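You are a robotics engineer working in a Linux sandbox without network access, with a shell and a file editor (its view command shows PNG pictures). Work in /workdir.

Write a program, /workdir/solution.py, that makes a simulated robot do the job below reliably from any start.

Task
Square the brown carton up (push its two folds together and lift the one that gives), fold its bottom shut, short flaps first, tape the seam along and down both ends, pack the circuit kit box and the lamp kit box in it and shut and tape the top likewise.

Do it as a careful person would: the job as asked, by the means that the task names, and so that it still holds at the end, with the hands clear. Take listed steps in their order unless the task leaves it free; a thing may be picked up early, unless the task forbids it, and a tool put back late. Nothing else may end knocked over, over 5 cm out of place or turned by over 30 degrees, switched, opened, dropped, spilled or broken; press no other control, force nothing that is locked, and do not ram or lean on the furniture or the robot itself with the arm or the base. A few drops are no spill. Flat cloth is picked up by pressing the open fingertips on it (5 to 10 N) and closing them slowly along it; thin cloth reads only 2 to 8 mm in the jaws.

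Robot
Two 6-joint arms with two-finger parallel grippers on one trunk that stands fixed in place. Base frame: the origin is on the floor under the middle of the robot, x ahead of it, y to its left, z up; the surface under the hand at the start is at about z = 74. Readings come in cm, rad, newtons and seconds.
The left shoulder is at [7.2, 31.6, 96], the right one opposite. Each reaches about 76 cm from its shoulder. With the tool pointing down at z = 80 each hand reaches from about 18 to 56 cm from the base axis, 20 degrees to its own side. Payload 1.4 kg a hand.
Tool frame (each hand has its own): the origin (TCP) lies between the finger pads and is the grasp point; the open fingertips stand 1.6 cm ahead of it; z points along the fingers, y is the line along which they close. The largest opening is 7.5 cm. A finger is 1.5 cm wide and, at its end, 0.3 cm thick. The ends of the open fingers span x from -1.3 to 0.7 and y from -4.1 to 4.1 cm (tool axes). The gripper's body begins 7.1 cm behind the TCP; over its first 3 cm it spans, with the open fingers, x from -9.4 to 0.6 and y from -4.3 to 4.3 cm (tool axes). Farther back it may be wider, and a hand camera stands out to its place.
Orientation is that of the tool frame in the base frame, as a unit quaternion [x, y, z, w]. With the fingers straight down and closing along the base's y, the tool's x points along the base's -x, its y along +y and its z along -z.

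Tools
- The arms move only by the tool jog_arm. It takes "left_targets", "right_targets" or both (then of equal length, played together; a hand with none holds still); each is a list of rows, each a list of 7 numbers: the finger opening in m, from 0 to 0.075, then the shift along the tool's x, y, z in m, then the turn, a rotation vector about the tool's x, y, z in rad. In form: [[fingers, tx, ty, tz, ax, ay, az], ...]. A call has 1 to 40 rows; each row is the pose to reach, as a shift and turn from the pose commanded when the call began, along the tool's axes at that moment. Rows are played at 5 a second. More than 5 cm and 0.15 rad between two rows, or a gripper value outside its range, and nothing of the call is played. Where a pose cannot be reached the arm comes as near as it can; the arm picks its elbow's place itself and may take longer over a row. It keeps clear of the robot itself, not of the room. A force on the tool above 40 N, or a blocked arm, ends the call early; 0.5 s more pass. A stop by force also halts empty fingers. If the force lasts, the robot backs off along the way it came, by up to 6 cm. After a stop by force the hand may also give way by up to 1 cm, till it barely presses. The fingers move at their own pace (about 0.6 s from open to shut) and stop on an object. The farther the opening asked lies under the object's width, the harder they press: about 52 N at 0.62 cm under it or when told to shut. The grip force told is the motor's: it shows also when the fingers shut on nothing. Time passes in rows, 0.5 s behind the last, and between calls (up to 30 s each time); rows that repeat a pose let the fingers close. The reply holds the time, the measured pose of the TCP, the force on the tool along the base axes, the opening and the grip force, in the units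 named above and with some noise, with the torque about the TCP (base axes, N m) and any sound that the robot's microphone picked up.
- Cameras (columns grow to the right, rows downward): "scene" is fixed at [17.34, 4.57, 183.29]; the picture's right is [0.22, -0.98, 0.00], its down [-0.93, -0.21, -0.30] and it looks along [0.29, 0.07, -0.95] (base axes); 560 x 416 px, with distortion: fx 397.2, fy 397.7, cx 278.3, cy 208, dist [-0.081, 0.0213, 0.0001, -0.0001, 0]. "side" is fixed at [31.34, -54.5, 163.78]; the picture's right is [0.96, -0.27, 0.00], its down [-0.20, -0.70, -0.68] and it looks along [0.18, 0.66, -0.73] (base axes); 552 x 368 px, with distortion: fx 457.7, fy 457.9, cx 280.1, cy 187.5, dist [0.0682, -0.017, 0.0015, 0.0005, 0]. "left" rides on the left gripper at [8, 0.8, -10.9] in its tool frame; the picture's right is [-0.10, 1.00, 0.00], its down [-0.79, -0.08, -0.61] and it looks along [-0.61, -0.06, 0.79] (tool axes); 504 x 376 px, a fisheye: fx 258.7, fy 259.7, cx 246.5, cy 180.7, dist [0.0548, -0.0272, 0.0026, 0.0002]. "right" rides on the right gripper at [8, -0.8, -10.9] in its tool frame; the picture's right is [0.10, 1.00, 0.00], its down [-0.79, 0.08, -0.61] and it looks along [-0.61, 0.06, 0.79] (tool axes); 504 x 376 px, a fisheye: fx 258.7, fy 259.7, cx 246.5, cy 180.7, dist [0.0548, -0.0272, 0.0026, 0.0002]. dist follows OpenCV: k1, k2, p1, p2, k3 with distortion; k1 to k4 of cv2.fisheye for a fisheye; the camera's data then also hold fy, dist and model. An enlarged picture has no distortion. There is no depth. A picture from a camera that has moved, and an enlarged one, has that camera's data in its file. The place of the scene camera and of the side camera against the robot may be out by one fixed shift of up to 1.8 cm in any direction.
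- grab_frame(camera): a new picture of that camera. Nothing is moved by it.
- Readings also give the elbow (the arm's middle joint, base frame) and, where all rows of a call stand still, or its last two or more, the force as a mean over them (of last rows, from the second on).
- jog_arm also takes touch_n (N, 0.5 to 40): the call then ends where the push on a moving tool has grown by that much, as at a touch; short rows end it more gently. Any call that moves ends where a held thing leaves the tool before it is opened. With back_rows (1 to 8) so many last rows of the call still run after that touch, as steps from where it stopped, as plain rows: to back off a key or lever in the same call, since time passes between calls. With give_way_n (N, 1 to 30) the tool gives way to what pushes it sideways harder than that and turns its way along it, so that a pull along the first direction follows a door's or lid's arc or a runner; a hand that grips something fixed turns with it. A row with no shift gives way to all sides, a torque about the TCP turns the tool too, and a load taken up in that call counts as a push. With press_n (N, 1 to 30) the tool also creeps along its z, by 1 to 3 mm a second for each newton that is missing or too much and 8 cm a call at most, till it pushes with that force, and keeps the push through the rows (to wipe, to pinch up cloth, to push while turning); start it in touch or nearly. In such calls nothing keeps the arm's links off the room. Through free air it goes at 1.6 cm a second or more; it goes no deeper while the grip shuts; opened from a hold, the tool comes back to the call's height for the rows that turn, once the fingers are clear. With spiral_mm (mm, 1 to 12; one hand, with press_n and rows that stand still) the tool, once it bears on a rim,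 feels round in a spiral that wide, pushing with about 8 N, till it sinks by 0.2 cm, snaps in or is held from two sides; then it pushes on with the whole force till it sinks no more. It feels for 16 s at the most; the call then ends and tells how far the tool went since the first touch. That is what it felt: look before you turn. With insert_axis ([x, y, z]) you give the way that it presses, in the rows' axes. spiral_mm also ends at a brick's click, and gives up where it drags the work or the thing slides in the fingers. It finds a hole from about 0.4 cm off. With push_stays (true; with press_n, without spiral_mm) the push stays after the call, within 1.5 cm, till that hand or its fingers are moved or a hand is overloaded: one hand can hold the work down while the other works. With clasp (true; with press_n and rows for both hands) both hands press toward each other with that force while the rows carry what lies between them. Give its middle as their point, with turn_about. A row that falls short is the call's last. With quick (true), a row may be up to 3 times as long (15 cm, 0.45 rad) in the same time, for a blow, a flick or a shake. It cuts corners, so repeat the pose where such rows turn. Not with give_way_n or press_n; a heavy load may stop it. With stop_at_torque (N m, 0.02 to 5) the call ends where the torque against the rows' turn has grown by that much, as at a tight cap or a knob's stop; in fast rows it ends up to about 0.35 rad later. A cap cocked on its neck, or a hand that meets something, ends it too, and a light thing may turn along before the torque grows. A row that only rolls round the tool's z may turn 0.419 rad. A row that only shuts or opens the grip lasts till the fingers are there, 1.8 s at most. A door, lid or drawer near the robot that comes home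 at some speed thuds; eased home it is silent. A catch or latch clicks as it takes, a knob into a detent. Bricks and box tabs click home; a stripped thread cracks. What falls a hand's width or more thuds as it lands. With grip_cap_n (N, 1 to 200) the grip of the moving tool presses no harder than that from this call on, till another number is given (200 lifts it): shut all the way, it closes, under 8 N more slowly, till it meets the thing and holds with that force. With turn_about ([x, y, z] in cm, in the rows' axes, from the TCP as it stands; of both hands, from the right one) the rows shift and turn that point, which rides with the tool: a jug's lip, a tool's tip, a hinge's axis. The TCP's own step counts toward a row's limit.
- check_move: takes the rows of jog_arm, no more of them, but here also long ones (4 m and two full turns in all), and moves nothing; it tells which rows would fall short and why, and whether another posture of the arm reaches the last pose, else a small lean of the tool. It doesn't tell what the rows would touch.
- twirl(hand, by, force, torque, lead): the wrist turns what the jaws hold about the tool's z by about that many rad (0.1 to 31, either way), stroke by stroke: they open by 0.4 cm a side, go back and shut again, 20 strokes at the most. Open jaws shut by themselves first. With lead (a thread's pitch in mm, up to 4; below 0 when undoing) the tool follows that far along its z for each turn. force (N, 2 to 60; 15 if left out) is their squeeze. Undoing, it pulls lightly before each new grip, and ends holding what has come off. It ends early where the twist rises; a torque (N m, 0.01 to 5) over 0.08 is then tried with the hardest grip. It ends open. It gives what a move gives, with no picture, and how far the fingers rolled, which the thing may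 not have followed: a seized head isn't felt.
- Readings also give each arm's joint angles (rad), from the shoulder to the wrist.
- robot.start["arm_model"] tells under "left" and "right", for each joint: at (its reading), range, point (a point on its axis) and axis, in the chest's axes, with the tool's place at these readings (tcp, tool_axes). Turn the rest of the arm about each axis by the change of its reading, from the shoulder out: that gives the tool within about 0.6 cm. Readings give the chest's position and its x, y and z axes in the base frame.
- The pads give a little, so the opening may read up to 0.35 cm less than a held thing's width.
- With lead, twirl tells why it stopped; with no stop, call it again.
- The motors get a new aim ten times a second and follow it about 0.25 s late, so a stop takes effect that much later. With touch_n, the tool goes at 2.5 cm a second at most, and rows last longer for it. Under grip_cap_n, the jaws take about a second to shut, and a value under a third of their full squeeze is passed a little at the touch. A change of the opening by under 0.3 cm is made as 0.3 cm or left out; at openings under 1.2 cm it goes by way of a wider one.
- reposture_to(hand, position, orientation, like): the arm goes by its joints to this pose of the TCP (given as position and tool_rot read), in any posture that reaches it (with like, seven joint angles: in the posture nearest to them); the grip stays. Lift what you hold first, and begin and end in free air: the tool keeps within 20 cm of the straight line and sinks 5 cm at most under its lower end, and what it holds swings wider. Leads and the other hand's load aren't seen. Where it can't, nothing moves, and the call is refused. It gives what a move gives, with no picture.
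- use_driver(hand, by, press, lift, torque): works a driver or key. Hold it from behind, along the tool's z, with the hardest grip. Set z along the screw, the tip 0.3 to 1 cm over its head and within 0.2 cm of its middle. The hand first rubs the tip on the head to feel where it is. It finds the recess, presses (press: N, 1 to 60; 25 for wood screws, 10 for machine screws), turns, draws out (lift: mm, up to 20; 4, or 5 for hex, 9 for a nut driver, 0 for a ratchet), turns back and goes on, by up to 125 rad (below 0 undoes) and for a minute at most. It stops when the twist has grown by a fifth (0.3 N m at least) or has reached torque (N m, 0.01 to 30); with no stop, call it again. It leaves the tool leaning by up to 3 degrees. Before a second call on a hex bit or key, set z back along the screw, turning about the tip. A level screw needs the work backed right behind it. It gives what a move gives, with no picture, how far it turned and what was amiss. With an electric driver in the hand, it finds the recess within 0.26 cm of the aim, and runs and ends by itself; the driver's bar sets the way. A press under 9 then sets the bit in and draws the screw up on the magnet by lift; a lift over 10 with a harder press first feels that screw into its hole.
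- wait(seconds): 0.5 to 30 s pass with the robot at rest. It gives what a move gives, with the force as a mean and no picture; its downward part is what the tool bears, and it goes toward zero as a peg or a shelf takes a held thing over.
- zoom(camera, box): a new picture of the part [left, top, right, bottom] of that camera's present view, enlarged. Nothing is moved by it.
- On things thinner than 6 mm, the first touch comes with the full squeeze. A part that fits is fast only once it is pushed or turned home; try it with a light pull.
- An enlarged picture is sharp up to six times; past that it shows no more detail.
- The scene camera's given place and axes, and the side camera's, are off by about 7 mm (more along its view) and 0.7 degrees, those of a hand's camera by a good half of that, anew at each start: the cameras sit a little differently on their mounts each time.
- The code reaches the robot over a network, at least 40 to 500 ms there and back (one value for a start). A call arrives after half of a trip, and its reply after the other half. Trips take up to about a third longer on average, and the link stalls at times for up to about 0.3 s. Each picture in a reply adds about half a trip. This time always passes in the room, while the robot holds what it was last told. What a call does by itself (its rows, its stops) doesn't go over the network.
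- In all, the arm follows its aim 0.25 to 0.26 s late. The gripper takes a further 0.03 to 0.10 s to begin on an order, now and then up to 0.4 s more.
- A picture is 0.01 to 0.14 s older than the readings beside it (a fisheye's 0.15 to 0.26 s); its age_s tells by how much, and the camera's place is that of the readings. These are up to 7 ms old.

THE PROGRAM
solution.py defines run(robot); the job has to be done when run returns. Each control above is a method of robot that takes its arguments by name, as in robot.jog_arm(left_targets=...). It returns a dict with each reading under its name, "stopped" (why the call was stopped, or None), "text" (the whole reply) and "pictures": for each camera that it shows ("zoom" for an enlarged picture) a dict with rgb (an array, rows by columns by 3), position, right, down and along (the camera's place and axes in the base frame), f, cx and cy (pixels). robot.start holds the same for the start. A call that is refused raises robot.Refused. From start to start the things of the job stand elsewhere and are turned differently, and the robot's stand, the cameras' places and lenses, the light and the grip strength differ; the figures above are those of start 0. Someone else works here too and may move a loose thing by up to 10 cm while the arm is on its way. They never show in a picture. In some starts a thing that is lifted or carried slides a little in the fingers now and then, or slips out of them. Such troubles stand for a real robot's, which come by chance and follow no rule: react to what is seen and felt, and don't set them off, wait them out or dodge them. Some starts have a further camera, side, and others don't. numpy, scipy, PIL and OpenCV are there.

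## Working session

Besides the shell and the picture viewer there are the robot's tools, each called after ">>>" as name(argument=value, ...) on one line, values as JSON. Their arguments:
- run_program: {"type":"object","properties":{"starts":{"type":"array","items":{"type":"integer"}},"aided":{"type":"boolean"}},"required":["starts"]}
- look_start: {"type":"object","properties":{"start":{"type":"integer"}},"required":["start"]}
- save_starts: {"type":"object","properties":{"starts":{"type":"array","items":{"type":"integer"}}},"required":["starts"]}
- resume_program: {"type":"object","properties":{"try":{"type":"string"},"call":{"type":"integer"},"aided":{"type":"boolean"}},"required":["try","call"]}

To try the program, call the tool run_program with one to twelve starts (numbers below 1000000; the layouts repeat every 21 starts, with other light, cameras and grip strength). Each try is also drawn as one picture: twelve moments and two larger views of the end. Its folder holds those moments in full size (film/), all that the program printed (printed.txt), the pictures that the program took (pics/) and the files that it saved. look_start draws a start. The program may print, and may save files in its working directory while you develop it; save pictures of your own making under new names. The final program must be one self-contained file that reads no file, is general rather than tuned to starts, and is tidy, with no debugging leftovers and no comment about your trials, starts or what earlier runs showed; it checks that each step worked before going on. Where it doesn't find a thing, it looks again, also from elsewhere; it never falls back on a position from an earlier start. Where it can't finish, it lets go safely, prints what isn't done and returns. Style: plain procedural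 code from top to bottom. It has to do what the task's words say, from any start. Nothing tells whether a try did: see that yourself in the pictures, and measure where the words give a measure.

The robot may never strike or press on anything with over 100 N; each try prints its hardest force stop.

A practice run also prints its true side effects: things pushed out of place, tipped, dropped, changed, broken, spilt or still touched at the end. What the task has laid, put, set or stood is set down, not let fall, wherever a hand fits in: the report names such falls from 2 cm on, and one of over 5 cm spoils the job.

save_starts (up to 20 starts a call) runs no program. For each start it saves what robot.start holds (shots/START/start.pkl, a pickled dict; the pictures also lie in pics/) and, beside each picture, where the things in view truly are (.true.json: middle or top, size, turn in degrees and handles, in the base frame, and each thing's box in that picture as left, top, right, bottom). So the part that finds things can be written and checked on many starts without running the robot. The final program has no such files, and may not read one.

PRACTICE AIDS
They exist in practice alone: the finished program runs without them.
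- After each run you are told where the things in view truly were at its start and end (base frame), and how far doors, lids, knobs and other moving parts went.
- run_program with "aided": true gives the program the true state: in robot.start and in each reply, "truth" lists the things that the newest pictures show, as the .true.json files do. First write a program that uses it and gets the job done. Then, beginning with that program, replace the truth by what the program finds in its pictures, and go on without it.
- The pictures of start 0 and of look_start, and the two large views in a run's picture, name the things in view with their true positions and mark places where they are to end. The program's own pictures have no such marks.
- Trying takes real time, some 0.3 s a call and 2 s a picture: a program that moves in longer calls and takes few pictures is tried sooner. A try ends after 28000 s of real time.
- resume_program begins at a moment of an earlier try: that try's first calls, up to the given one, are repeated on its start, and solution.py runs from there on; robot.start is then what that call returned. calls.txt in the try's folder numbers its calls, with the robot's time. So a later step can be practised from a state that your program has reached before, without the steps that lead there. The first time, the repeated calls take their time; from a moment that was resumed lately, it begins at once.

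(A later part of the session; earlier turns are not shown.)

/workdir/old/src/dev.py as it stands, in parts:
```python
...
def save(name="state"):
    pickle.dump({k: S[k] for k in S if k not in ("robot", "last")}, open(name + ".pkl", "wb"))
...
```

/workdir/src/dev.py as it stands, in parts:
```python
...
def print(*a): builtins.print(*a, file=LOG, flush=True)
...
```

>>> run_program(starts=[98,99,100,101,102,103,104,105,106,107,108,109], aided=false)

```text
start 98: the program ran to its end; ended at 1431 s after 674 calls; force stops 0; side effects: none; picture: runs/114_start98/film.png
truly, at the start (base frame, cm): brown carton middle [53.0, -17.0, 74.2], turned -114.0 degrees; circuit kit box middle [65.9, 0.2, 77.2], turned -42.0 degrees; brown carton inside top [48.9, -15.2, 81.8], turned -114.0 degrees; lamp kit box middle [78.3, 13.1, 77.2], turned -180.0 degrees; brown carton back bottom flap middle [38.8, -27.2, 75.1], turned to 0.0 degrees (shut 90.0, open 0.0); brown carton front bottom flap middle [44.8, -13.5, 74.2], turned to 0.0 degrees (shut 90.0, open 0.0); brown carton left bottom flap middle [46.6, -10.4, 74.8], turned to 0.0 degrees (shut 90.0, open 0.0); brown carton right bottom flap middle [37.7, -30.6, 74.4], turned to -0.0 degrees (shut 90.0, open 0.0); brown carton back wall middle [46.9, -30.8, 75.1], turned to 178.0 degrees (shut 90.0, open 0.0); brown carton left wall middle [54.4, -13.8, 74.8], turned to 2.0 degrees (shut 90.0, open 0.0); brown carton right wall middle [45.5, -34.0, 74.4], turned to 2.0 degrees (shut 90.0, open 0.0); brown carton back top flap middle [55.1, -34.3, 75.1], turned to 0.0 degrees (shut 90.0, open 0.0); brown carton front top flap middle [61.1, -20.6, 74.2], turned to 0.0 degrees (shut 90.0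, open 0.0); brown carton left top flap middle [62.2, -17.3, 74.8], turned to 0.0 degrees (shut 90.0, open 0.0); brown carton right top flap middle [53.3, -37.4, 74.4], turned to -0.0 degrees (shut 90.0, open 0.0); red tape gun middle [36.8, -47.4, 76.9], turned -24.0 degrees
truly, at the end (base frame, cm): brown carton middle [46.2, -10.5, 79.2], turned -2.0 degrees; circuit kit box middle [47.2, -15.2, 78.0], turned -3.0 degrees; brown carton inside top [45.9, -18.2, 74.8], turned -2.0 degrees; lamp kit box middle [46.6, -23.3, 78.0], turned 178.0 degrees; red tape gun middle [37.0, -47.7, 76.9], turned -24.0 degrees; brown carton left top flap middle [38.5, -17.9, 83.9], turned to 90.0 degrees (shut 90.0, open 0.0); brown carton back wall middle [45.6, -25.9, 79.2], turned to 90.0 degrees (shut 90.0, open 0.0); brown carton back top flap middle [45.7, -22.1, 84.3], turned to 90.1 degrees (shut 90.0, open 0.0); scrap tray middle [9.5, -70.4, 75.5], turned -135.0 degrees; brown carton left wall middle [34.7, -17.8, 79.2], turned to 90.0 degrees (shut 90.0, open 0.0); brown carton left bottom flap middle [38.5, -17.9, 74.5], turned to 89.7 degrees (shut 90.0, open 0.0); brown carton back bottom flap middle [45.7, -22.1, 74.2], turned to 90.0 degrees (shut 90.0, open 0.0); brown carton front top flap middle [46.0, -14.3, 84.3], turned to 90.3 degrees (shut 90.0, open 0.0); brown carton right top flap middle [53.2, -18.5, 83.9], turned to 90.0 degrees (shut 90.0, open 0.0)
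truly, parts that move: brown carton back bottom flap turns from 90 (shut) to 0 (open) degrees: 0 at the start, -1.8 to 90.3 on the way, 90 at the end; brown carton front bottom flap turns from 90 (shut) to 0 (open) degrees: 0 at the start, -1.5 to 90.3 on the way, 90 at the end; brown carton left bottom flap turns from 90 (shut) to 0 (open) degrees: 0 at the start, 0 to 125.7 on the way, 89.7 at the end; brown carton right bottom flap turns from 90 (shut) to 0 (open) degrees: -0 at the start, -0 to 120.8 on the way, 89.7 at the end; brown carton back wall turns from 90 (shut) to 0 (open) degrees: 178 at the start, 45 to 178 on the way, 90 at the end; brown carton left wall turns from 90 (shut) to 0 (open) degrees: 2 at the start, 2 to 135.1 on the way, 90 at the end; brown carton right wall turns from 90 (shut) to 0 (open) degrees: 2 at the start, 2 to 135.1 on the way, 90 at the end; brown carton back top flap turns from 90 (shut) to 0 (open) degrees: 0 at the start, 0 to 90.3 on the way, 90.1 at the end

start 99: the program ran to its end; ended at 1034 s after 442 calls; force stops 0; side effects: none; picture: runs/114_start99/film.png
truly, at the start (base frame, cm): circuit kit box middle [54.5, 28.0, 77.2], turned 2.0 degrees; brown carton inside top [44.3, 8.9, 81.8], turned -94.0 degrees; lamp kit box middle [48.9, 42.4, 77.2], turned 40.0 degrees; brown carton back bottom flap middle [38.9, -5.8, 75.1], turned to 0.0 degrees (shut 90.0, open 0.0); brown carton right bottom flap middle [39.1, -9.3, 74.4], turned to -0.0 degrees (shut 90.0, open 0.0); brown carton front bottom flap middle [39.9, 9.2, 74.2], turned to 0.0 degrees (shut 90.0, open 0.0); brown carton left bottom flap middle [40.5, 12.7, 74.8], turned to 0.0 degrees (shut 90.0, open 0.0);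 brown carton back wall middle [47.8, -6.3, 75.1], turned to 178.0 degrees (shut 90.0, open 0.0); brown carton right wall middle [47.6, -9.9, 74.4], turned to 2.0 degrees (shut 90.0, open 0.0); brown carton left wall middle [49.0, 12.1, 74.8], turned to 2.0 degrees (shut 90.0, open 0.0); brown carton back top flap middle [56.7, -6.9, 75.1], turned to 0.0 degrees (shut 90.0, open 0.0); brown carton right top flap middle [56.1, -10.4, 74.4], turned to -0.0 degrees (shut 90.0, open 0.0); brown carton front top flap middle [57.6, 8.1, 74.2], turned to 0.0 degrees (shut 90.0, open 0.0); brown carton left top flap middle [57.5, 11.6, 74.8], turned to 0.0 degrees (shut 90.0, open 0.0)
truly, at the end (base frame, cm): brown carton middle [43.5, -4.1, 79.2], turned 8.0 degrees; circuit kit box middle [44.5, -16.8, 78.0], turned -172.0 degrees; brown carton inside top [44.6, -11.7, 74.8], turned 8.0 degrees; lamp kit box middle [43.7, -9.6, 78.0], turned -170.0 degrees; brown carton left top flap middle [37.3, -12.7, 83.9], turned to 90.0 degrees (shut 90.0, open 0.0); brown carton back wall middle [45.7, -19.3, 79.2], turned to 90.3 degrees (shut 90.0, open 0.0); brown carton left wall middle [33.5, -13.2, 79.2], turned to 89.7 degrees (shut 90.0, open 0.0); brown carton back top flap middle [45.2, -15.5, 84.3], turned to 90.1 degrees (shut 90.0, open 0.0); brown carton left bottom flap middle [37.3, -12.7, 74.5], turned to 89.7 degrees (shut 90.0, open 0.0); red tape gun middle [55.8, -29.5, 76.9], turned 10.0 degrees
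truly, parts that move: brown carton back bottom flap turns from 90 (shut) to 0 (open) degrees: 0 at the start, -2.8 to 90.3 on the way, 90 at the end; brown carton right bottom flap turns from 90 (shut) to 0 (open) degrees: -0 at the start, -0 to 124.5 on the way, 89.7 at the end; brown carton front bottom flap turns from 90 (shut) to 0 (open) degrees: 0 at the start, -0.1 to 90.3 on the way, 90 at the end; brown carton left bottom flap turns from 90 (shut) to 0 (open) degrees: 0 at the start, 0 to 124.6 on the way, 89.7 at the end; brown carton back wall turns from 90 (shut) to 0 (open) degrees: 178 at the start, 45 to 178 on the way, 90.3 at the end; brown carton right wall turns from 90 (shut) to 0 (open) degrees: 2 at the start, 2 to 135.1 on the way, 89.7 at the end; brown carton left wall turns from 90 (shut) to 0 (open) degrees: 2 at the start, 2 to 135.1 on the way, 89.7 at the end; brown carton back top flap turns from 90 (shut) to 0 (open) degrees: 0 at the start, -0.1 to 90.3 on the way, 90.1 at the end

start 100: the program ran to its end; ended at 1069 s after 508 calls; force stops 0; side effects: none; picture: runs/114_start100/film.png
truly, at the start (base frame, cm): brown carton middle [48.1, -17.2, 74.2], turned -117.0 degrees; circuit kit box middle [67.2, -8.7, 77.2], turned -42.0 degrees; brown carton inside top [44.1, -15.2, 81.8], turned -117.0 degrees; lamp kit box middle [73.8, 2.8, 77.2], turned 123.0 degrees; brown carton back bottom flap middle [33.3, -26.5, 75.1], turned to 0.0 degrees (shut 90.0, open 0.0); brown carton right bottom flap middle [32.1, -29.8, 74.4], turned to -0.0 degrees (shut 90.0, open 0.0); brown carton back wall middle [41.2, -30.5, 75.1], turned to 178.0 degrees (shut 90.0, open 0.0); brown carton front bottom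 flap middle [40.2, -13.1, 74.2], turned to 0.0 degrees (shut 90.0, open 0.0); brown carton left bottom flap middle [42.2, -10.2, 74.8], turned to 0.0 degrees (shut 90.0, open 0.0); brown carton left wall middle [49.7, -14.1, 74.8], turned to 2.0 degrees (shut 90.0, open 0.0); brown carton back top flap middle [49.1, -34.6, 75.1], turned to 0.0 degrees (shut 90.0, open 0.0); brown carton front top flap middle [56.0, -21.3, 74.2], turned to 0.0 degrees (shut 90.0, open 0.0); brown carton left top flap middle [57.2, -18.0, 74.8], turned to 0.0 degrees (shut 90.0, open 0.0); red tape gun middle [34.3, -50.8, 76.9], turned -15.0 degrees
truly, at the end (base frame, cm): brown carton middle [47.5, -12.9, 79.2], turned -4.0 degrees; circuit kit box middle [49.1, -18.0, 78.0], turned -5.0 degrees; brown carton inside top [47.0, -20.5, 74.8], turned -4.0 degrees; lamp kit box middle [48.0, -25.7, 78.0], turned -4.0 degrees; red tape gun middle [34.7, -51.2, 76.9], turned -16.0 degrees; brown carton left top flap middle [39.8, -20.0, 83.9], turned to 90.0 degrees (shut 90.0, open 0.0); brown carton back top flap middle [47.1, -24.4, 84.3], turned to 90.1 degrees (shut 90.0, open 0.0); brown carton back wall middle [46.8, -28.2, 79.2], turned to 91.3 degrees (shut 90.0, open 0.0); brown carton left wall middle [36.0, -19.8, 79.2], turned to 88.7 degrees (shut 90.0, open 0.0); brown carton left bottom flap middle [39.8, -20.0, 74.5], turned to 89.7 degrees (shut 90.0, open 0.0); brown carton back bottom flap middle [47.1, -24.4, 74.2], turned to 90.0 degrees (shut 90.0, open 0.0); brown carton front top flap middle [47.3, -16.7, 84.3], turned to 90.3 degrees (shut 90.0, open 0.0); scrap tray middle [9.5, -77.4, 75.5], turned -135.0 degrees; brown carton right top flap middle [54.5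, -21.1, 83.9], turned to 90.0 degrees (shut 90.0, open 0.0)
truly, parts that move: brown carton back bottom flap turns from 90 (shut) to 0 (open) degrees: 0 at the start, -1.6 to 90.3 on the way, 90 at the end; brown carton right bottom flap turns from 90 (shut) to 0 (open) degrees: -0 at the start, -0 to 120.2 on the way, 89.7 at the end; brown carton back wall turns from 90 (shut) to 0 (open) degrees: 178 at the start, 45 to 178 on the way, 91.3 at the end; brown carton front bottom flap turns from 90 (shut) to 0 (open) degrees: 0 at the start, -1.5 to 90.3 on the way, 90 at the end; brown carton left bottom flap turns from 90 (shut) to 0 (open) degrees: 0 at the start, 0 to 129.9 on the way, 89.7 at the end; brown carton left wall turns from 90 (shut) to 0 (open) degrees: 2 at the start, 2 to 135.1 on the way, 88.7 at the end; brown carton back top flap turns from 90 (shut) to 0 (open) degrees: 0 at the start, -0.2 to 90.3 on the way, 90.1 at the end; brown carton front top flap turns from 90 (shut) to 0 (open) degrees: 0 at the start, -3.3 to 90.3 on the way, 90.3 at the end

start 101: the program ran to its end; ended at 941 s after 431 calls; force stops 0; side effects: none; picture: runs/114_start101/film.png
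truly, at the start (base frame, cm): circuit kit box middle [51.2, 17.5, 77.2], turned -10.0 degrees; brown carton inside top [47.2, -1.2, 81.8], turned -110.0 degrees; lamp kit box middle [61.5, 29.9, 77.2], turned 146.0 degrees; brown carton right bottom flap middle [37.0, -17.2, 74.4], turned to -0.0 degrees (shut 90.0, open 0.0); red tape gun middle [55.3, -38.7, 76.9], turned 15.0 degrees; brown carton right wall middle [45.0, -20.2, 74.4], turned to 2.0 degrees (shut 90.0, open 0.0); brown carton back bottom flap middle [37.9, -13.8, 75.1], turned to 0.0 degrees (shut 90.0, open 0.0); brown carton back wall middle [46.2, -16.9, 75.1], turned to 178.0 degrees (shut 90.0, open 0.0); brown carton right top flap middle [53.0, -23.1, 74.4], turned to -0.0 degrees (shut 90.0, open 0.0); brown carton back top flap middle [54.5, -19.9, 75.1], turned to 0.0 degrees (shut 90.0, open 0.0)
truly, at the end (base frame, cm): brown carton middle [45.9, -9.6, 79.2], turned 0.0 degrees; circuit kit box middle [44.7, -22.4, 78.0], turned 180.0 degrees; brown carton inside top [45.9, -17.3, 74.8], turned 0.0 degrees; lamp kit box middle [45.1, -15.2, 78.0], turned 2.0 degrees; brown carton left top flap middle [38.7, -17.2, 83.9], turned to 90.0 degrees (shut 90.0, open 0.0); brown carton back wall middle [46.1, -25.0, 79.2], turned to 91.1 degrees (shut 90.0, open 0.0); brown carton back top flap middle [46.1, -21.2, 84.3], turned to 90.1 degrees (shut 90.0, open 0.0); brown carton left wall middle [34.8, -17.3, 79.2], turned to 88.9 degrees (shut 90.0, open 0.0); brown carton left bottom flap middle [38.7, -17.2, 74.5], turned to 89.7 degrees (shut 90.0, open 0.0); red tape gun middle [55.9, -38.7, 76.9], turned 15.0 degrees; brown carton back bottom flap middle [46.1, -21.2, 74.2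], turned to 90.0 degrees (shut 90.0, open 0.0); brown carton front top flap middle [45.9, -13.5, 84.3], turned to 90.3 degrees (shut 90.0, open 0.0)
truly, parts that move: brown carton right bottom flap turns from 90 (shut) to 0 (open) degrees: -0 at the start, -0 to 120.3 on the way, 89.7 at the end; brown carton right wall turns from 90 (shut) to 0 (open) degrees: 2 at the start, 2 to 135 on the way, 88.9 at the end; brown carton back bottom flap turns from 90 (shut) to 0 (open) degrees: 0 at the start, -1.7 to 90.3 on the way, 90 at the end; brown carton back wall turns from 90 (shut) to 0 (open) degrees: 178 at the start, 45 to 178 on the way, 91.1 at the end; brown carton right top flap turns from 90 (shut) to 0 (open) degrees: -0 at the start, -1.2 to 109.5 on the way, 90 at the end; brown carton back top flap turns from 90 (shut) to 0 (open) degrees: 0 at the start, 0 to 90.3 on the way, 90.1 at the end; brown carton front bottom flap turns from 90 (shut) to 0 (open) degrees: 0 at the start, 0 to 90.3 on the way, 90 at the end; brown carton left bottom flap turns from 90 (shut) to 0 (open) degrees: 0 at the start, 0 to 127.3 on the way, 89.7 at the end

start 102: the program ran to its end; ended at 901 s after 440 calls; force stops 0; side effects: none; picture: runs/114_start102/film.png
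truly, at the start (base frame, cm): circuit kit box middle [41.7, 37.4, 77.2], turned -15.0 degrees; brown carton inside top [44.0, 19.7, 81.8], turned -124.0 degrees; lamp kit box middle [47.3, 52.9, 77.2], turned -13.0 degrees; brown carton right bottom flap middle [30.4, 6.5, 74.4], turned to -0.0 degrees (shut 90.0, open 0.0); brown carton back bottom flap middle [32.0, 9.7, 75.1], turned to 0.0 degrees (shut 90.0, open 0.0); brown carton right wall middle [37.5, 1.8, 74.4], turned to 2.0 degrees (shut 90.0, open 0.0); brown carton back wall middle [39.4, 4.7, 75.1], turned to 178.0 degrees (shut 90.0, open 0.0); brown carton right top flap middle [44.5, -2.9, 74.4], turned to -0.0 degrees (shut 90.0, open 0.0); brown carton back top flap middle [46.8, -0.2, 75.1], turned to 0.0 degrees (shut 90.0, open 0.0); brown carton front bottom flap middle [40.3, 22.1, 74.2], turned to 0.0 degrees (shut 90.0, open 0.0); brown carton left bottom flap middle [42.6, 24.8, 74.8], turned to 0.0 degrees (shut 90.0, open 0.0); brown carton left wall middle [49.7, 20.1, 74.8], turned to 2.0 degrees (shut 90.0, open 0.0); brown carton front top flap middle [55.1, 12.3, 74.2], turned to 0.0 degrees (shut 90.0, open 0.0); brown carton left top flap middle [56.7, 15.4, 74.8], turned to 0.0 degrees (shut 90.0, open 0.0); red tape gun middle [53.3, -19.6, 76.9], turned 31.0 degrees
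truly, at the end (base frame, cm): brown carton middle [37.6, 2.5, 79.2], turned 20.0 degrees; circuit kit box middle [40.8, -9.8, 78.0], turned -160.0 degrees; brown carton inside top [40.3, -4.6, 74.8], turned 20.0 degrees; lamp kit box middle [39.2, -2.9, 78.0], turned -157.0 degrees; scrap tray middle [51.5, -58.0, 75.5], turned -90.0 degrees; buzzer middle [51.5, -77.0, 89.2], turned -90.0 degrees; red tier middle [51.5, -77.0, 86.6], turned -90.0 degrees; amber tier middle [51.5, -77.0, 83.0], turned -90.0 degrees; brown carton left top flap middle [33.4, -7.2, 83.9], turned to 90.0 degrees (shut 90.0, open 0.0); brown carton left wall middle [29.9, -8.5, 79.2], turned to 89.6 degrees (shut 90.0, open 0.0); brown carton back wall middle [43.1, -11.8, 79.2], turned to 90.4 degrees (shut 90.0, open 0.0); green tier middle [51.5, -77.0, 79.4], turned -90.0 degrees; brown carton back top flap middle [41.7, -8.3, 84.3], turned to 90.1 degrees (shut 90.0, open 0.0)
truly, parts that move: brown carton right bottom flap turns from 90 (shut) to 0 (open) degrees: -0 at the start, -0 to 125 on the way, 89.7 at the end; brown carton back bottom flap turns from 90 (shut) to 0 (open) degrees: 0 at the start, -2.8 to 90.3 on the way, 90 at the end; brown carton right wall turns from 90 (shut) to 0 (open) degrees: 2 at the start, 2 to 135 on the way, 89.6 at the end; brown carton back wall turns from 90 (shut) to 0 (open) degrees: 178 at the start, 45 to 178 on the way, 90.4 at the end; brown carton right top flap turns from 90 (shut) to 0 (open) degrees: -0 at the start, -1.5 to 107.8 on the way, 90 at the end; brown carton back top flap turns from 90 (shut) to 0 (open) degrees: 0 at the start, -0.3 to 90.3 on the way, 90.1 at the end; brown carton front bottom flap turns from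 90 (shut) to 0 (open) degrees: 0 at the start, 0 to 90.3 on the way, 90 at the end; brown carton left bottom flap turns from 90 (shut) to 0 (open) degrees: 0 at the start, 0 to 121 on the way, 89.7 at the end

start 103: the program ran to its end; ended at 906 s after 449 calls; force stops 0; side effects: none; picture: runs/114_start103/film.png
truly, at the start (base frame, cm): brown carton middle [49.9, -0.8, 74.2], turned -91.0 degrees; circuit kit box middle [52.8, 17.5, 77.2], turned -11.0 degrees; brown carton inside top [45.4, -0.8, 81.8], turned -91.0 degrees; lamp kit box middle [46.7, 32.1, 77.2], turned -36.0 degrees; brown carton right bottom flap middle [41.2, -19.2, 74.4], turned to -0.0 degrees (shut 90.0, open 0.0); brown carton back bottom flap middle [40.9, -15.7, 75.1], turned to 0.0 degrees (shut 90.0, open 0.0); red tape gun middle [57.6, -34.8, 76.9], turned 24.0 degrees; brown carton back wall middle [49.8, -15.8, 75.1], turned to 178.0 degrees (shut 90.0, open 0.0)
truly, at the end (base frame, cm): brown carton middle [39.7, -1.1, 79.2], turned 17.0 degrees; circuit kit box middle [42.5, -13.6, 78.0], turned -163.0 degrees; brown carton inside top [42.0, -8.4, 74.8], turned 17.0 degrees; lamp kit box middle [40.6, -6.5, 78.0], turned -160.0 degrees; brown carton left top flap middle [35.0, -10.5, 83.9], turned to 90.0 degrees (shut 90.0, open 0.0); brown carton left wall middle [31.3, -11.7, 79.2], turned to 89.6 degrees (shut 90.0, open 0.0); brown carton back wall middle [44.3, -15.8, 79.2], turned to 90.4 degrees (shut 90.0, open 0.0); brown carton back top flap middle [43.2, -12.1, 84.3], turned to 90.0 degrees (shut 90.0, open 0.0); red tape gun middle [57.9, -35.0, 76.9], turned 25.0 degrees
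truly, parts that move: brown carton right bottom flap turns from 90 (shut) to 0 (open) degrees: -0 at the start, -0.2 to 121.7 on the way, 89.7 at the end; brown carton back bottom flap turns from 90 (shut) to 0 (open) degrees: 0 at the start, -1.7 to 90.3 on the way, 90 at the end; brown carton back wall turns from 90 (shut) to 0 (open) degrees: 178 at the start, 45 to 178 on the way, 90.4 at the end; brown carton front bottom flap turns from 90 (shut) to 0 (open) degrees: 0 at the start, 0 to 90.3 on the way, 90 at the end; brown carton left bottom flap turns from 90 (shut) to 0 (open) degrees: 0 at the start, 0 to 124.8 on the way, 89.7 at the end; brown carton back top flap turns from 90 (shut) to 0 (open) degrees: 0 at the start, -0.3 to 90.3 on the way, 90 at the end; brown carton left wall turns from 90 (shut) to 0 (open) degrees: 2 at the start, 2 to 135.1 on the way, 89.6 at the end; brown carton front top flap turns from 90 (shut) to 0 (open) degrees: 0 at the start, -2.5 to 90.3 on the way, 90.3 at the end

start 104: the program ran to its end; ended at 990 s after 489 calls; force stops 0; side effects: none; picture: runs/114_start104/film.png
truly, at the start (base frame, cm): circuit kit box middle [59.6, 29.6, 77.2], turned 12.0 degrees; brown carton inside top [47.1, 9.4, 81.8], turned -99.0 degrees; lamp kit box middle [44.2, 47.2, 77.2], turned -91.0 degrees; brown carton back bottom flap middle [40.5, -4.7, 75.1], turned to 0.0 degrees (shut 90.0, open 0.0); brown carton right bottom flap middle [40.3, -8.2, 74.4], turned to -0.0 degrees (shut 90.0, open 0.0); brown carton front bottom flap middle [42.8, 10.1, 74.2], turned to 0.0 degrees (shut 90.0, open 0.0); brown carton back wall middle [49.3, -6.1, 75.1], turned to 178.0 degrees (shut 90.0,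 open 0.0); brown carton left bottom flap middle [43.7, 13.5, 74.8], turned to 0.0 degrees (shut 90.0, open 0.0); brown carton right wall middle [48.7, -9.5, 74.4], turned to 2.0 degrees (shut 90.0, open 0.0); brown carton left wall middle [52.1, 12.2, 74.8], turned to 2.0 degrees (shut 90.0, open 0.0); brown carton back top flap middle [58.0, -7.4, 75.1], turned to 0.0 degrees (shut 90.0, open 0.0); brown carton right top flap middle [57.1, -10.8, 74.4], turned to -0.0 degrees (shut 90.0, open 0.0); brown carton front top flap middle [60.3, 7.4, 74.2], turned to 0.0 degrees (shut 90.0, open 0.0); brown carton left top flap middle [60.5, 10.9, 74.8], turned to 0.0 degrees (shut 90.0, open 0.0); red tape gun middle [56.6, -28.1, 76.9], turned 25.0 degrees
truly, at the end (base frame, cm): brown carton middle [44.0, -7.6, 79.2], turned 14.0 degrees; circuit kit box middle [45.2, -12.9, 78.0], turned -162.0 degrees; brown carton inside top [45.9, -15.0, 74.8], turned 14.0 degrees; lamp kit box middle [47.1, -20.0, 78.0], turned 14.0 degrees; brown carton left top flap middle [38.9, -16.7, 83.9], turned to 90.0 degrees (shut 90.0, open 0.0); brown carton left wall middle [35.3, -17.8, 79.2], turned to 88.6 degrees (shut 90.0, open 0.0); brown carton back top flap middle [47.2, -18.7, 84.3], turned to 90.1 degrees (shut 90.0, open 0.0); brown carton back wall middle [48.2, -22.4, 79.2], turned to 91.4 degrees (shut 90.0, open 0.0); brown carton left bottom flap middle [38.9, -16.7, 74.5], turned to 89.7 degrees (shut 90.0, open 0.0); brown carton front top flap middle [45.0, -11.3, 84.3], turned to 90.3 degrees (shut 90.0, open 0.0); brown carton back bottom flap middle [47.2, -18.7, 74.2], turned to 90.0 degrees (shut 90.0, open 0.0); red tape gun middle [55.9, -28.1, 76.9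], turned 27.0 degrees
truly, parts that move: brown carton back bottom flap turns from 90 (shut) to 0 (open) degrees: 0 at the start, -1.8 to 90.3 on the way, 90 at the end; brown carton right bottom flap turns from 90 (shut) to 0 (open) degrees: -0 at the start, -0.1 to 120.2 on the way, 89.7 at the end; brown carton front bottom flap turns from 90 (shut) to 0 (open) degrees: 0 at the start, -2 to 90.3 on the way, 90 at the end; brown carton back wall turns from 90 (shut) to 0 (open) degrees: 178 at the start, 45 to 178 on the way, 91.4 at the end; brown carton left bottom flap turns from 90 (shut) to 0 (open) degrees: 0 at the start, 0 to 123.9 on the way, 89.7 at the end; brown carton right wall turns from 90 (shut) to 0 (open) degrees: 2 at the start, 2 to 135 on the way, 88.6 at the end; brown carton left wall turns from 90 (shut) to 0 (open) degrees: 2 at the start, 2 to 135 on the way, 88.6 at the end; brown carton back top flap turns from 90 (shut) to 0 (open) degrees: 0 at the start, -0.2 to 90.3 on the way, 90.1 at the end

start 105: the program ran to its end; ended at 907 s after 432 calls; force stops 0; side effects: none; picture: runs/114_start105/film.png
truly, at the start (base frame, cm): brown carton middle [44.5, 9.4, 74.2], turned -85.0 degrees; circuit kit box middle [64.4, 25.7, 77.2], turned -12.0 degrees; brown carton inside top [40.0, 9.0, 81.8], turned -85.0 degrees; lamp kit box middle [55.4, 38.9, 77.2], turned -149.0 degrees; red tape gun middle [53.9, -28.1, 76.9], turned 21.0 degrees; brown carton right bottom flap middle [37.8, -9.8, 74.4], turned to -0.0 degrees (shut 90.0, open 0.0); brown carton back bottom flap middle [37.0, -6.3, 75.1], turned to 0.0 degrees (shut 90.0, open 0.0); brown carton back wall middle [45.9, -5.5, 75.1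], turned to 178.0 degrees (shut 90.0, open 0.0)
truly, at the end (base frame, cm): brown carton middle [43.6, -6.2, 79.2], turned 9.0 degrees; circuit kit box middle [42.7, -11.7, 78.0], turned -172.0 degrees; lamp kit box middle [44.0, -19.1, 78.0], turned 9.0 degrees; brown carton left top flap middle [37.6, -14.8, 83.9], turned to 90.0 degrees (shut 90.0, open 0.0); brown carton left wall middle [33.9, -15.5, 79.2], turned to 88.8 degrees (shut 90.0, open 0.0); brown carton back wall middle [46.2, -21.4, 79.2], turned to 91.2 degrees (shut 90.0, open 0.0); brown carton back top flap middle [45.6, -17.6, 84.3], turned to 90.1 degrees (shut 90.0, open 0.0); brown carton left bottom flap middle [37.6, -14.8, 74.5], turned to 89.7 degrees (shut 90.0, open 0.0); red tape gun middle [54.5, -27.8, 76.9], turned 20.0 degrees; brown carton back bottom flap middle [45.6, -17.6, 74.2], turned to 90.0 degrees (shut 90.0, open 0.0); brown carton front top flap middle [44.2, -10.0, 84.3], turned to 90.3 degrees (shut 90.0, open 0.0)
truly, parts that move: brown carton right bottom flap turns from 90 (shut) to 0 (open) degrees: -0 at the start, -0.1 to 122.1 on the way, 89.7 at the end; brown carton back bottom flap turns from 90 (shut) to 0 (open) degrees: 0 at the start, -1.7 to 90.3 on the way, 90 at the end; brown carton back wall turns from 90 (shut) to 0 (open) degrees: 178 at the start, 45 to 178 on the way, 91.2 at the end; brown carton left bottom flap turns from 90 (shut) to 0 (open) degrees: 0 at the start, 0 to 123.6 on the way, 89.7 at the end; brown carton left wall turns from 90 (shut) to 0 (open) degrees: 2 at the start, 2 to 135.1 on the way, 88.8 at the end; brown carton front bottom flap turns from 90 (shut) to 0 (open) degrees: 0 at the start, -0.9 to 90.3 on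 the way, 90 at the end; brown carton back top flap turns from 90 (shut) to 0 (open) degrees: 0 at the start, -0.4 to 90.3 on the way, 90.1 at the end; brown carton left top flap turns from 90 (shut) to 0 (open) degrees: 0 at the start, 0 to 102.7 on the way, 90 at the end

start 106: the program ran to its end; ended at 930 s after 463 calls; force stops 0; side effects: none; picture: runs/114_start106/film.png
truly, at the start (base frame, cm): brown carton middle [49.8, -10.2, 74.2], turned -59.0 degrees; circuit kit box middle [51.1, 13.4, 77.2], turned 169.0 degrees; brown carton inside top [45.9, -12.5, 81.8], turned -59.0 degrees; lamp kit box middle [48.2, 24.9, 77.2], turned 20.0 degrees; brown carton left bottom flap middle [40.7, -11.6, 74.8], turned to 0.0 degrees (shut 90.0, open 0.0); brown carton front bottom flap middle [42.2, -14.8, 74.2], turned to 0.0 degrees (shut 90.0, open 0.0); brown carton left wall middle [47.9, -7.2, 74.8], turned to 2.0 degrees (shut 90.0, open 0.0); brown carton back bottom flap middle [49.9, -27.6, 75.1], turned to 0.0 degrees (shut 90.0, open 0.0); brown carton left top flap middle [55.2, -2.8, 74.8], turned to 0.0 degrees (shut 90.0, open 0.0); brown carton back wall middle [57.5, -23.0, 75.1], turned to 178.0 degrees (shut 90.0, open 0.0); brown carton front top flap middle [57.3, -5.6, 74.2], turned to 0.0 degrees (shut 90.0, open 0.0); brown carton back top flap middle [65.1, -18.4, 75.1], turned to 0.0 degrees (shut 90.0, open 0.0)
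truly, at the end (base frame, cm): brown carton middle [46.6, -12.0, 79.2], turned -6.0 degrees; circuit kit box middle [44.3, -24.6, 78.0], turned -6.0 degrees; brown carton inside top [45.8, -19.6, 74.8], turned -6.0 degrees; lamp kit box middle [45.3, -17.1, 78.0], turned 177.0 degrees; brown carton back wall middle [45.2, -27.3, 79.2], turned to 90.9 degrees (shut 90.0, open 0.0); brown carton back top flap middle [45.6, -23.5, 84.3], turned to 90.1 degrees (shut 90.0, open 0.0); brown carton left top flap middle [38.5, -18.8, 83.9], turned to 90.0 degrees (shut 90.0, open 0.0); brown carton left wall middle [34.7, -18.5, 79.2], turned to 89.1 degrees (shut 90.0, open 0.0); brown carton left bottom flap middle [38.5, -18.8, 74.5], turned to 89.7 degrees (shut 90.0, open 0.0); brown carton back bottom flap middle [45.6, -23.5, 74.2], turned to 90.0 degrees (shut 90.0, open 0.0); brown carton front top flap middle [46.2, -15.8, 84.3], turned to 90.3 degrees (shut 90.0, open 0.0); brown carton right top flap middle [53.2, -20.4, 83.9], turned to 90.0 degrees (shut 90.0, open 0.0); red tape gun middle [59.5, -46.2, 76.9], turned 9.0 degrees
truly, parts that move: brown carton left bottom flap turns from 90 (shut) to 0 (open) degrees: 0 at the start, 0 to 124.6 on the way, 89.7 at the end; brown carton front bottom flap turns from 90 (shut) to 0 (open) degrees: 0 at the start, -0.1 to 90.3 on the way, 90 at the end; brown carton left wall turns from 90 (shut) to 0 (open) degrees: 2 at the start, 2 to 135.1 on the way, 89.1 at the end; brown carton back bottom flap turns from 90 (shut) to 0 (open) degrees: 0 at the start, -1.6 to 90.3 on the way, 90 at the end; brown carton left top flap turns from 90 (shut) to 0 (open) degrees: 0 at the start, 0 to 103.3 on the way, 90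 at the end; brown carton back wall turns from 90 (shut) to 0 (open) degrees: 178 at the start, 45 to 178 on the way, 90.9 at the end; brown carton front top flap turns from 90 (shut) to 0 (open) degrees: 0 at the start, -2.1 to 90.3 on the way, 90.3 at the end; brown carton back top flap turns from 90 (shut) to 0 (open) degrees: 0 at the start, -0.3 to 90.3 on the way, 90.1 at the end

start 107: the program ran to its end; ended at 912 s after 415 calls; force stops 0; side effects: none; picture: runs/114_start107/film.png
truly, at the start (base frame, cm): brown carton middle [48.0, 4.7, 74.2], turned -104.0 degrees; circuit kit box middle [49.1, 32.3, 77.2], turned 18.0 degrees; brown carton inside top [43.6, 5.8, 81.8], turned -104.0 degrees; lamp kit box middle [45.8, 46.6, 77.2], turned -130.0 degrees; red tape gun middle [54.0, -29.7, 76.9], turned 16.0 degrees; brown carton right bottom flap middle [35.2, -11.1, 74.4], turned to -0.0 degrees (shut 90.0, open 0.0); brown carton right wall middle [43.4, -13.2, 74.4], turned to 2.0 degrees (shut 90.0, open 0.0); brown carton back bottom flap middle [35.7, -7.6, 75.1], turned to 0.0 degrees (shut 90.0, open 0.0); brown carton back wall middle [44.3, -9.8, 75.1], turned to 178.0 degrees (shut 90.0, open 0.0); brown carton back top flap middle [52.9, -12.0, 75.1], turned to 0.0 degrees (shut 90.0, open 0.0); scrap tray middle [56.5, -63.0, 75.5], turned -90.0 degrees
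truly, at the end (base frame, cm): brown carton middle [40.7, -2.7, 79.2], turned 11.0 degrees; circuit kit box middle [41.7, -15.5, 78.0], turned -169.0 degrees; brown carton inside top [42.2, -10.2, 74.8], turned 11.0 degrees; lamp kit box middle [40.9, -8.2, 78.0], turned 14.0 degrees; brown carton left top flap middle [35.0, -11.6, 83.9], turned to 90.0 degrees (shut 90.0, open 0.0); brown carton left wall middle [31.3, -12.4, 79.2], turned to 89.4 degrees (shut 90.0, open 0.0); brown carton back wall middle [43.8, -17.7, 79.2], turned to 90.6 degrees (shut 90.0, open 0.0); brown carton back top flap middle [43.1, -14.0, 84.3], turned to 90.1 degrees (shut 90.0, open 0.0); scrap tray middle [56.5, -63.0, 75.5], turned -90.0 degrees; red tape gun middle [54.6, -29.9, 76.9], turned 16.0 degrees; brown carton left bottom flap middle [35.0, -11.6, 74.5], turned to 89.7 degrees (shut 90.0, open 0.0)
truly, parts that move: brown carton right bottom flap turns from 90 (shut) to 0 (open) degrees: -0 at the start, -0 to 121.4 on the way, 89.7 at the end; brown carton right wall turns from 90 (shut) to 0 (open) degrees: 2 at the start, 2 to 135.1 on the way, 89.4 at the end; brown carton back bottom flap turns from 90 (shut) to 0 (open) degrees: 0 at the start, -1.7 to 90.3 on the way, 90 at the end; brown carton back wall turns from 90 (shut) to 0 (open) degrees: 178 at the start, 45 to 178 on the way, 90.6 at the end; brown carton back top flap turns from 90 (shut) to 0 (open) degrees: 0 at the start, -0.2 to 90.3 on the way, 90.1 at the end; brown carton front bottom flap turns from 90 (shut) to 0 (open) degrees: 0 at the start, -1.2 to 90.3 on the way, 90 at the end; brown carton left bottom flap turns from 90 (shut) to 0 (open) degrees: 0 at the start, 0 to 122.8 on the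 way, 89.7 at the end; brown carton left wall turns from 90 (shut) to 0 (open) degrees: 2 at the start, 2 to 135.1 on the way, 89.4 at the end

start 108: the program ran to its end; ended at 892 s after 438 calls; force stops 0; side effects: none; picture: runs/114_start108/film.png
truly, at the start (base frame, cm): brown carton middle [47.0, 9.5, 74.2], turned -90.0 degrees; circuit kit box middle [49.5, 28.0, 77.2], turned 2.0 degrees; brown carton inside top [42.5, 9.5, 81.8], turned -90.0 degrees; lamp kit box middle [50.0, 35.8, 77.2], turned 173.0 degrees; red tape gun middle [50.4, -29.6, 76.9], turned 10.0 degrees; brown carton left bottom flap middle [38.5, 13.0, 74.8], turned to 0.0 degrees (shut 90.0, open 0.0); brown carton front bottom flap middle [38.1, 9.5, 74.2], turned to 0.0 degrees (shut 90.0, open 0.0); brown carton left wall middle [47.0, 13.0, 74.8], turned to 2.0 degrees (shut 90.0, open 0.0); brown carton right bottom flap middle [38.5, -9.0, 74.4], turned to -0.0 degrees (shut 90.0, open 0.0); brown carton back bottom flap middle [38.1, -5.5, 75.1], turned to 0.0 degrees (shut 90.0, open 0.0); brown carton right wall middle [47.0, -9.0, 74.4], turned to 2.0 degrees (shut 90.0, open 0.0); brown carton left top flap middle [55.5, 13.0, 74.8], turned to 0.0 degrees (shut 90.0, open 0.0); brown carton back wall middle [47.0, -5.5, 75.1], turned to 178.0 degrees (shut 90.0, open 0.0); scrap tray middle [56.5, -63.0, 75.5], turned -90.0 degrees; brown carton front top flap middle [55.9, 9.5, 74.2], turned to 0.0 degrees (shut 90.0, open 0.0)
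truly, at the end (base frame, cm): brown carton middle [42.0, -3.1, 79.2], turned 12.0 degrees; circuit kit box middle [43.3, -15.8, 78.0], turned -168.0 degrees; brown carton inside top [43.5, -10.6, 74.8], turned 12.0 degrees; lamp kit box middle [42.2, -8.5, 78.0], turned 13.0 degrees; brown carton left top flap middle [36.4, -12.1, 83.9], turned to 90.0 degrees (shut 90.0, open 0.0); brown carton left wall middle [32.7, -12.9, 79.2], turned to 89.6 degrees (shut 90.0, open 0.0); brown carton back wall middle [45.2, -18.1, 79.2], turned to 90.4 degrees (shut 90.0, open 0.0); brown carton back top flap middle [44.4, -14.3, 84.3], turned to 90.1 degrees (shut 90.0, open 0.0); red tape gun middle [51.8, -29.5, 76.9], turned 10.0 degrees; scrap tray middle [56.5, -63.0, 75.5], turned -90.0 degrees; brown carton left bottom flap middle [36.4, -12.1, 74.5], turned to 89.7 degrees (shut 90.0, open 0.0)
truly, parts that move: brown carton left bottom flap turns from 90 (shut) to 0 (open) degrees: 0 at the start, 0 to 123.6 on the way, 89.7 at the end; brown carton front bottom flap turns from 90 (shut) to 0 (open) degrees: 0 at the start, 0 to 90.3 on the way, 90 at the end; brown carton left wall turns from 90 (shut) to 0 (open) degrees: 2 at the start, 2 to 135.1 on the way, 89.6 at the end; brown carton right bottom flap turns from 90 (shut) to 0 (open) degrees: -0 at the start, -0 to 123.5 on the way, 89.7 at the end; brown carton back bottom flap turns from 90 (shut) to 0 (open) degrees: 0 at the start, -1.8 to 90.3 on the way, 90 at the end; brown carton right wall turns from 90 (shut) to 0 (open) degrees: 2 at the start, 2 to 135.1 on the way, 89.6 at the end; brown carton left top flap turns from 90 (shut) to 0 (open) degrees: 0 at the start, 0 to 104 on the way, 90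 at the end; brown carton back wall turns from 90 (shut) to 0 (open) degrees: 178 at the start, 45 to 178 on the way, 90.4 at the end

start 109: the program ran to its end; ended at 1051 s after 436 calls; force stops 0; side effects: none; picture: runs/114_start109/film.png
truly, at the start (base frame, cm): circuit kit box middle [52.8, 20.5, 77.2], turned -151.0 degrees; brown carton inside top [46.8, 0.9, 81.8], turned -116.0 degrees; lamp kit box middle [56.5, 34.2, 77.2], turned 31.0 degrees; red tape gun middle [49.3, -39.7, 76.9], turned 13.0 degrees; brown carton right wall middle [42.6, -17.7, 74.4], turned to 2.0 degrees (shut 90.0, open 0.0); brown carton right bottom flap middle [35.0, -13.9, 74.4], turned to -0.0 degrees (shut 90.0, open 0.0); brown carton right top flap middle [50.2, -21.5, 74.4], turned to -0.0 degrees (shut 90.0, open 0.0); brown carton back wall middle [44.2, -14.5, 75.1], turned to 178.0 degrees (shut 90.0, open 0.0); brown carton back bottom flap middle [36.2, -10.6, 75.1], turned to 0.0 degrees (shut 90.0, open 0.0); brown carton back top flap middle [52.1, -18.5, 75.1], turned to 0.0 degrees (shut 90.0, open 0.0)
truly, at the end (base frame, cm): brown carton middle [43.0, -3.7, 79.2], turned 6.0 degrees; circuit kit box middle [43.5, -16.5, 78.0], turned 6.0 degrees; brown carton inside top [43.8, -11.3, 74.8], turned 6.0 degrees; lamp kit box middle [43.0, -9.1, 78.0], turned -172.0 degrees; red tape gun middle [49.6, -39.6, 76.9], turned 13.0 degrees; brown carton left top flap middle [36.7, -12.0, 83.9], turned to 90.0 degrees (shut 90.0, open 0.0); brown carton back wall middle [45.1, -18.9, 79.2], turned to 91.8 degrees (shut 90.0, open 0.0); brown carton left wall middle [32.9, -12.5, 79.2], turned to 88.2 degrees (shut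 90.0, open 0.0); brown carton back top flap middle [44.7, -15.1, 84.3], turned to 90.0 degrees (shut 90.0, open 0.0)
truly, parts that move: brown carton right wall turns from 90 (shut) to 0 (open) degrees: 2 at the start, 2 to 135.1 on the way, 88.2 at the end; brown carton right bottom flap turns from 90 (shut) to 0 (open) degrees: -0 at the start, -0 to 120.8 on the way, 89.7 at the end; brown carton right top flap turns from 90 (shut) to 0 (open) degrees: -0 at the start, -1.5 to 106 on the way, 90 at the end; brown carton back wall turns from 90 (shut) to 0 (open) degrees: 178 at the start, 45 to 178 on the way, 91.8 at the end; brown carton back bottom flap turns from 90 (shut) to 0 (open) degrees: 0 at the start, -0.9 to 90.3 on the way, 90 at the end; brown carton back top flap turns from 90 (shut) to 0 (open) degrees: 0 at the start, -0.1 to 90.3 on the way, 90 at the end; brown carton front bottom flap turns from 90 (shut) to 0 (open) degrees: 0 at the start, -1.1 to 90.3 on the way, 90 at the end; brown carton left bottom flap turns from 90 (shut) to 0 (open) degrees: 0 at the start, 0 to 122.3 on the way, 89.7 at the end
```

```bash
cd /workdir; sed -n '/^def tape(/,$p' src/tape.py; cat tapes2.py; cat mont.py; for d in runs/114_start*; do echo -n "$d: "; cat $d/printed.txt | head -3; echo; done; ls runs/114_start99/film
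```

```text
def tape():
    """Lay one strip up the far wall, along the seam and down the near wall, and cut it; tell whether the tape was heard
    to run on the far wall, which no camera sees."""
    W = deck()
    R = W[:3, :3]
    move(right=swing("right", ARM["right"]["aim"], rolling(W, -14.5, 3, 30)[0], 3) + [rolling(W, -14.5, -2, 22)], hold=1)
    follow_gun()
    move(left=(ARM["left"]["aim"], None, -33 * UP), right=rolling(W, -13.6, -4, 17), step=0.5, hold=1, learn=["right"])
    settle("right", rounds=2, within=0.3)
    glook("ready"); show("", "l") #D
    heard = len(STATE["heard"])
    push = stick(-12.4, -4, 17, 0)
    for h, lean in ((-2.8, 18), (-1.6, 20), (-0.4, 23)):
        roll_to(-12.4, h, lean, push, 2, learn=())
        glook("up") #D
    track()
    roll_to(-12.4, 3, 25, learn=())
    glook("high") #D
    on_far_wall = STATE["heard"][heard:].count("rip") >= 2
    land()
    move(left=[shifted("left", R @ [0.5, -2, 3.5]), shifted("left", R @ [-1, -13, 8])], fresh=True)
    move(left=swing("left", ARM["left"]["aim"], frame(R @ [3, -16, 8]) @ on_tape(deck(), 0)[0], 3))
    for s, lean in ((-3, 36), (2, 42), (7, 45)):
        track()
        roll_to(s, 1.2, lean, 0, -10)
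        glook("top") #D
    track()
    move(left=[on_tape(deck(), 4), on_tape(deck(), 1)], hold=1)
    move(left=on_tape(deck(), 0, 24), step=0.6, hold=1, learn=["left"])
    track()
    glook("held"); show("", "l") #D
    roll_to(10.3, 1.2, 47, 0, -8)
    glook("edge") #D
    for end in (12.4, 13.4, 14.4):
        reach_past(end + 0.8, 1.2, 49)
        glook("corner") #D
        roll_to(end + 0.6, -1, 50)
        if roller(deck())[2] < 0.3:
            break
        print("!! on the corner") #D
    roll_to(end + 0.5, -2.5, 50)
    glook("corner") #D
    push = stick(end, -2.5, 50.5, -1)
    for h, lean in ((-3.8, 50), (-5, 49)):
        roll_to(end, h, lean, push, -2)
        glook("down") #D
    heard = len(STATE["heard"])
    for lean in (45, 40, 35, 30):
        roll_to(end, -5, lean, -8)
        glook("tilt") #D
        if "snap" in STATE["heard"][heard:]:
            break
    follow_gun()
    W = deck()
    above = rolling(W, 12, 5, 46)[0]
    move(right=[rolling(W, end + 1.6, -4, 42), rolling(W, end + 1.1, 2, 46), above], step=1, fresh=True)
    move(right=swing("right", above, aside("right", above, -25), 3))
    move(left=[shifted("left", 4 * UP), shifted("left", R @ [0, -14, 8])], fresh=True)
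    return on_far_wall or DRY


def tape_seen(picture, line):
    """For each point of a line in the seam's plane, whether it is more orange there than the card to either side."""
    if DRY: return [1] #D

    def colours(offsets):
        points = at(deck(), [[(s, y, h) for y in offsets] for s, h in line])
        return cv2.remap(chroma(picture), project(picture, points).astype(np.float32), None, cv2.INTER_LINEAR)

    card = np.median(colours(np.r_[-6:-4.4:0.25, 4.5:6.1:0.25]), axis=1)
    more = np.array([np.mean(colours(side * np.linspace(0.4, 1, 7)), axis=1) - card for side in (-1, 1)])
    print("  tape r", f1(more[..., 0].min(0), 2), "b", f1((-more[..., 1]).min(0), 2)) #D
    return ((more[..., 0] > 0.045) | (more[..., 1] < -0.18)).all(0)


def well_taped():
    """Look at the seam, and with the left hand at the near wall; tell whether the tape runs all along and down them."""
    park(*HANDS)
    see_flaps(90, (90, 90), (46, 46))
    if np.mean(tape_seen(look_at("carton"), [(s, 0) for s in np.linspace(-10, 10, 11)])) < 0.8:
        return False
    set_carton(STATE["top"], 90, 90, 90)
    for view in (frame([16, -7, 3], tool(140, 40, -60)), frame([18, -4, 5], tool(150, 48, -50))):
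        travel(left=(raised("left", deck() @ view, 1), 0))
        seen = np.mean(tape_seen(look("left"), [(11.2, h) for h in (-1, -1.6, -2.2, -2.8, -3.4)])) > 0.7
        if seen:
            break
    park("left")
    return seen
import glob,re,sys
import numpy as np
rows=[]
for d in sorted(sum([glob.glob('runs/'+a+'_start*') for a in sys.argv[1:]],[])):
    cur=None
    for l in open(d+'/log.txt'):
        if l.startswith('gun pitch'): pitch=int(l.split()[2])
        if l.startswith('===='): step=l.split()[-1]
        m=re.match(r'\[(\d+)\] (ready|press [-\d.]+|up|high|over|land|press|top|held|edge|corner|down|tilt) roller true (\S+) l(\S+) read (\S+) l(\S+) F(\S+) dc(\S+) z(\S+) y(\S+) ?(.*)',l)
        if m:
            tag=m.group(2); t=np.array(m.group(3).split(','),float); r=np.array(m.group(5).split(','),float); dc=np.array(m.group(8).split(','),float); snd=m.group(11)
            if tag=='ready': cur=dict(d=d[5:],n=m.group(1),step=step,pitch=pitch,far=t[1],ys=[],snd='',near=None,tape=[],dc=dc[1]); rows.append(cur)
            if cur is None: continue
            if tag=='top': cur['mid']=t[1]
            if tag in('held','edge','corner') or tag.startswith('press -') or tag=='down':
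                cur['ys'].append(t[1]); cur['snd']+={'held':'h','edge':'e','corner':'c','down':'d'}.get(tag,'p')+'*'*snd.count('rip')+'!'*snd.count('snap')
                if tag.startswith('press -') and cur['near'] is None: cur['near']=t[1]; cur['rd']=r[1]
        if l.startswith('  tape r') and cur is not None:
            v=np.array(l.split()[2].split(','),float); cur['tape'].append(''.join('#' if x>0.045 else '.' for x in v))
rows=[r for r in rows if r['near'] is not None]
for r in sorted(rows,key=lambda r:np.mean(r['ys'][1:5])):
    ok=any(t=='#####' for t in r['tape'][1:])
    if not ok or abs(np.mean(r['ys'][1:5]))>0.95: print(r['d'],r['n'],r['step'],r['pitch'],f"far {r['far']:.1f} dc {r['dc']:.1f}",' '.join(f'{y:.1f}' for y in r['ys'][:6]),r['snd'],*r['tape'][:2])
for st in ('bottom','top'):
    R=[r for r in rows if r['step']==st and abs(r['far'])<3]
    print(st,len(R),*(f"{k} {np.mean(v):.2f}±{np.std(v):.2f}" for k,v in dict(far=[r['far'] for r in R],mid=[r['mid'] for r in R],edge=[r['ys'][1] for r in R],corner=[r['ys'][2] for r in R],near=[r['near'] for r in R],dc=[r['dc'] for r in R]).items()))
import sys,glob,numpy as np
from PIL import Image,ImageDraw
def mont(files,out,cols=3,w=None):
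    ims=[Image.open(f).convert('RGB') for f in files]
    if w: ims=[i.resize((w,int(i.height*w/i.width)),Image.LANCZOS) for i in ims]
    W=max(i.width for i in ims);H=max(i.height for i in ims)
    rows=(len(ims)+cols-1)//cols
    M=Image.new('RGB',(W*cols,H*rows))
    for k,(i,f) in enumerate(zip(ims,files)):
        d=ImageDraw.Draw(i); d.rectangle([0,0,170,14],fill=(0,0,0)); d.text((2,2),f.split('/')[-1][:28],fill=(255,255,0))
        M.paste(i,(k%cols*W,k//cols*H))
    M.save(out,quality=90)
if __name__=='__main__':
    mont(sys.argv[4:],sys.argv[1],int(sys.argv[2]),int(sys.argv[3]) or None)
runs/114_start100: 
runs/114_start101: 
runs/114_start102: 
runs/114_start103: 
runs/114_start104: 
runs/114_start105: 
runs/114_start106: 
runs/114_start107: 
runs/114_start108: 
runs/114_start109: 
runs/114_start98: 
runs/114_start99: 
00_0s.png
01_39s.png
02_62s.png
03_119s.png
04_171s.png
05_247s.png
06_314s.png
07_454s.png
08_631s.png
09_835s.png
10_929s.png
11_1034s.png
```

```bash
cd /workdir && cat > strips_seen.py <<'E'
import sys,glob,json,numpy as np
from PIL import Image,ImageDraw
run=sys.argv[1]; starts=sys.argv[3:]; out=sys.argv[2]
rows=[]
for s in starts:
    d=f'runs/{run}_start{s}'
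    fs=sorted(glob.glob(d+'/pics/*.png'),key=lambda f:int(f.split('/')[-1].split('_')[0]))
    ims=[]
    for i,f in enumerate(fs):
        if f.endswith('left.png') and i>50 and fs[i-1].endswith('zoom.png') and fs[i-2].endswith('zoom.png'):
            j=json.load(open(f[:-4]+'.json'))
            if j['position'][2]<103 and abs(j['along'][2])<0.75 and any(g.endswith('right.png') for g in fs[i-8:i]):
                a=Image.open(fs[i-1]).convert('RGB'); a=a.crop((90,50,470,370)).resize((356,300),Image.LANCZOS)
                b=Image.open(f).convert('RGB'); b=b.crop((60,20,440,340)).resize((356,300),Image.LANCZOS)
                for im,g in ((a,fs[i-1]),(b,f)):
                    im=im.point(lambda v:min(255,int(v*1.35))); dr=ImageDraw.Draw(im); dr.rectangle([0,0,150,13],fill=0); dr.text((2,1),f"{s} {g.split('/')[-1]}",fill=(255,255,0)); ims.append(im)
    print(s,len(ims)//2); rows.append(ims)
n=max(map(len,rows)); M=Image.new('RGB',(356*n,300*len(rows)))
for r,ims in enumerate(rows):
    for c,im in enumerate(ims): M.paste(im,(356*c,300*r))
M.save(out,quality=88)
E
python3 strips_seen.py 114 v/a.jpg 98 99 100 101; python3 strips_seen.py 114 v/b.jpg 102 103 104 105;  python3 strips_seen.py 114 v/c.jpg 106 107 108 109
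```

```text
98 4
99 2
100 2
101 2
102 2
103 2
104 2
105 2
106 3
107 2
108 2
109 2
```

View /workdir/v/a.jpg

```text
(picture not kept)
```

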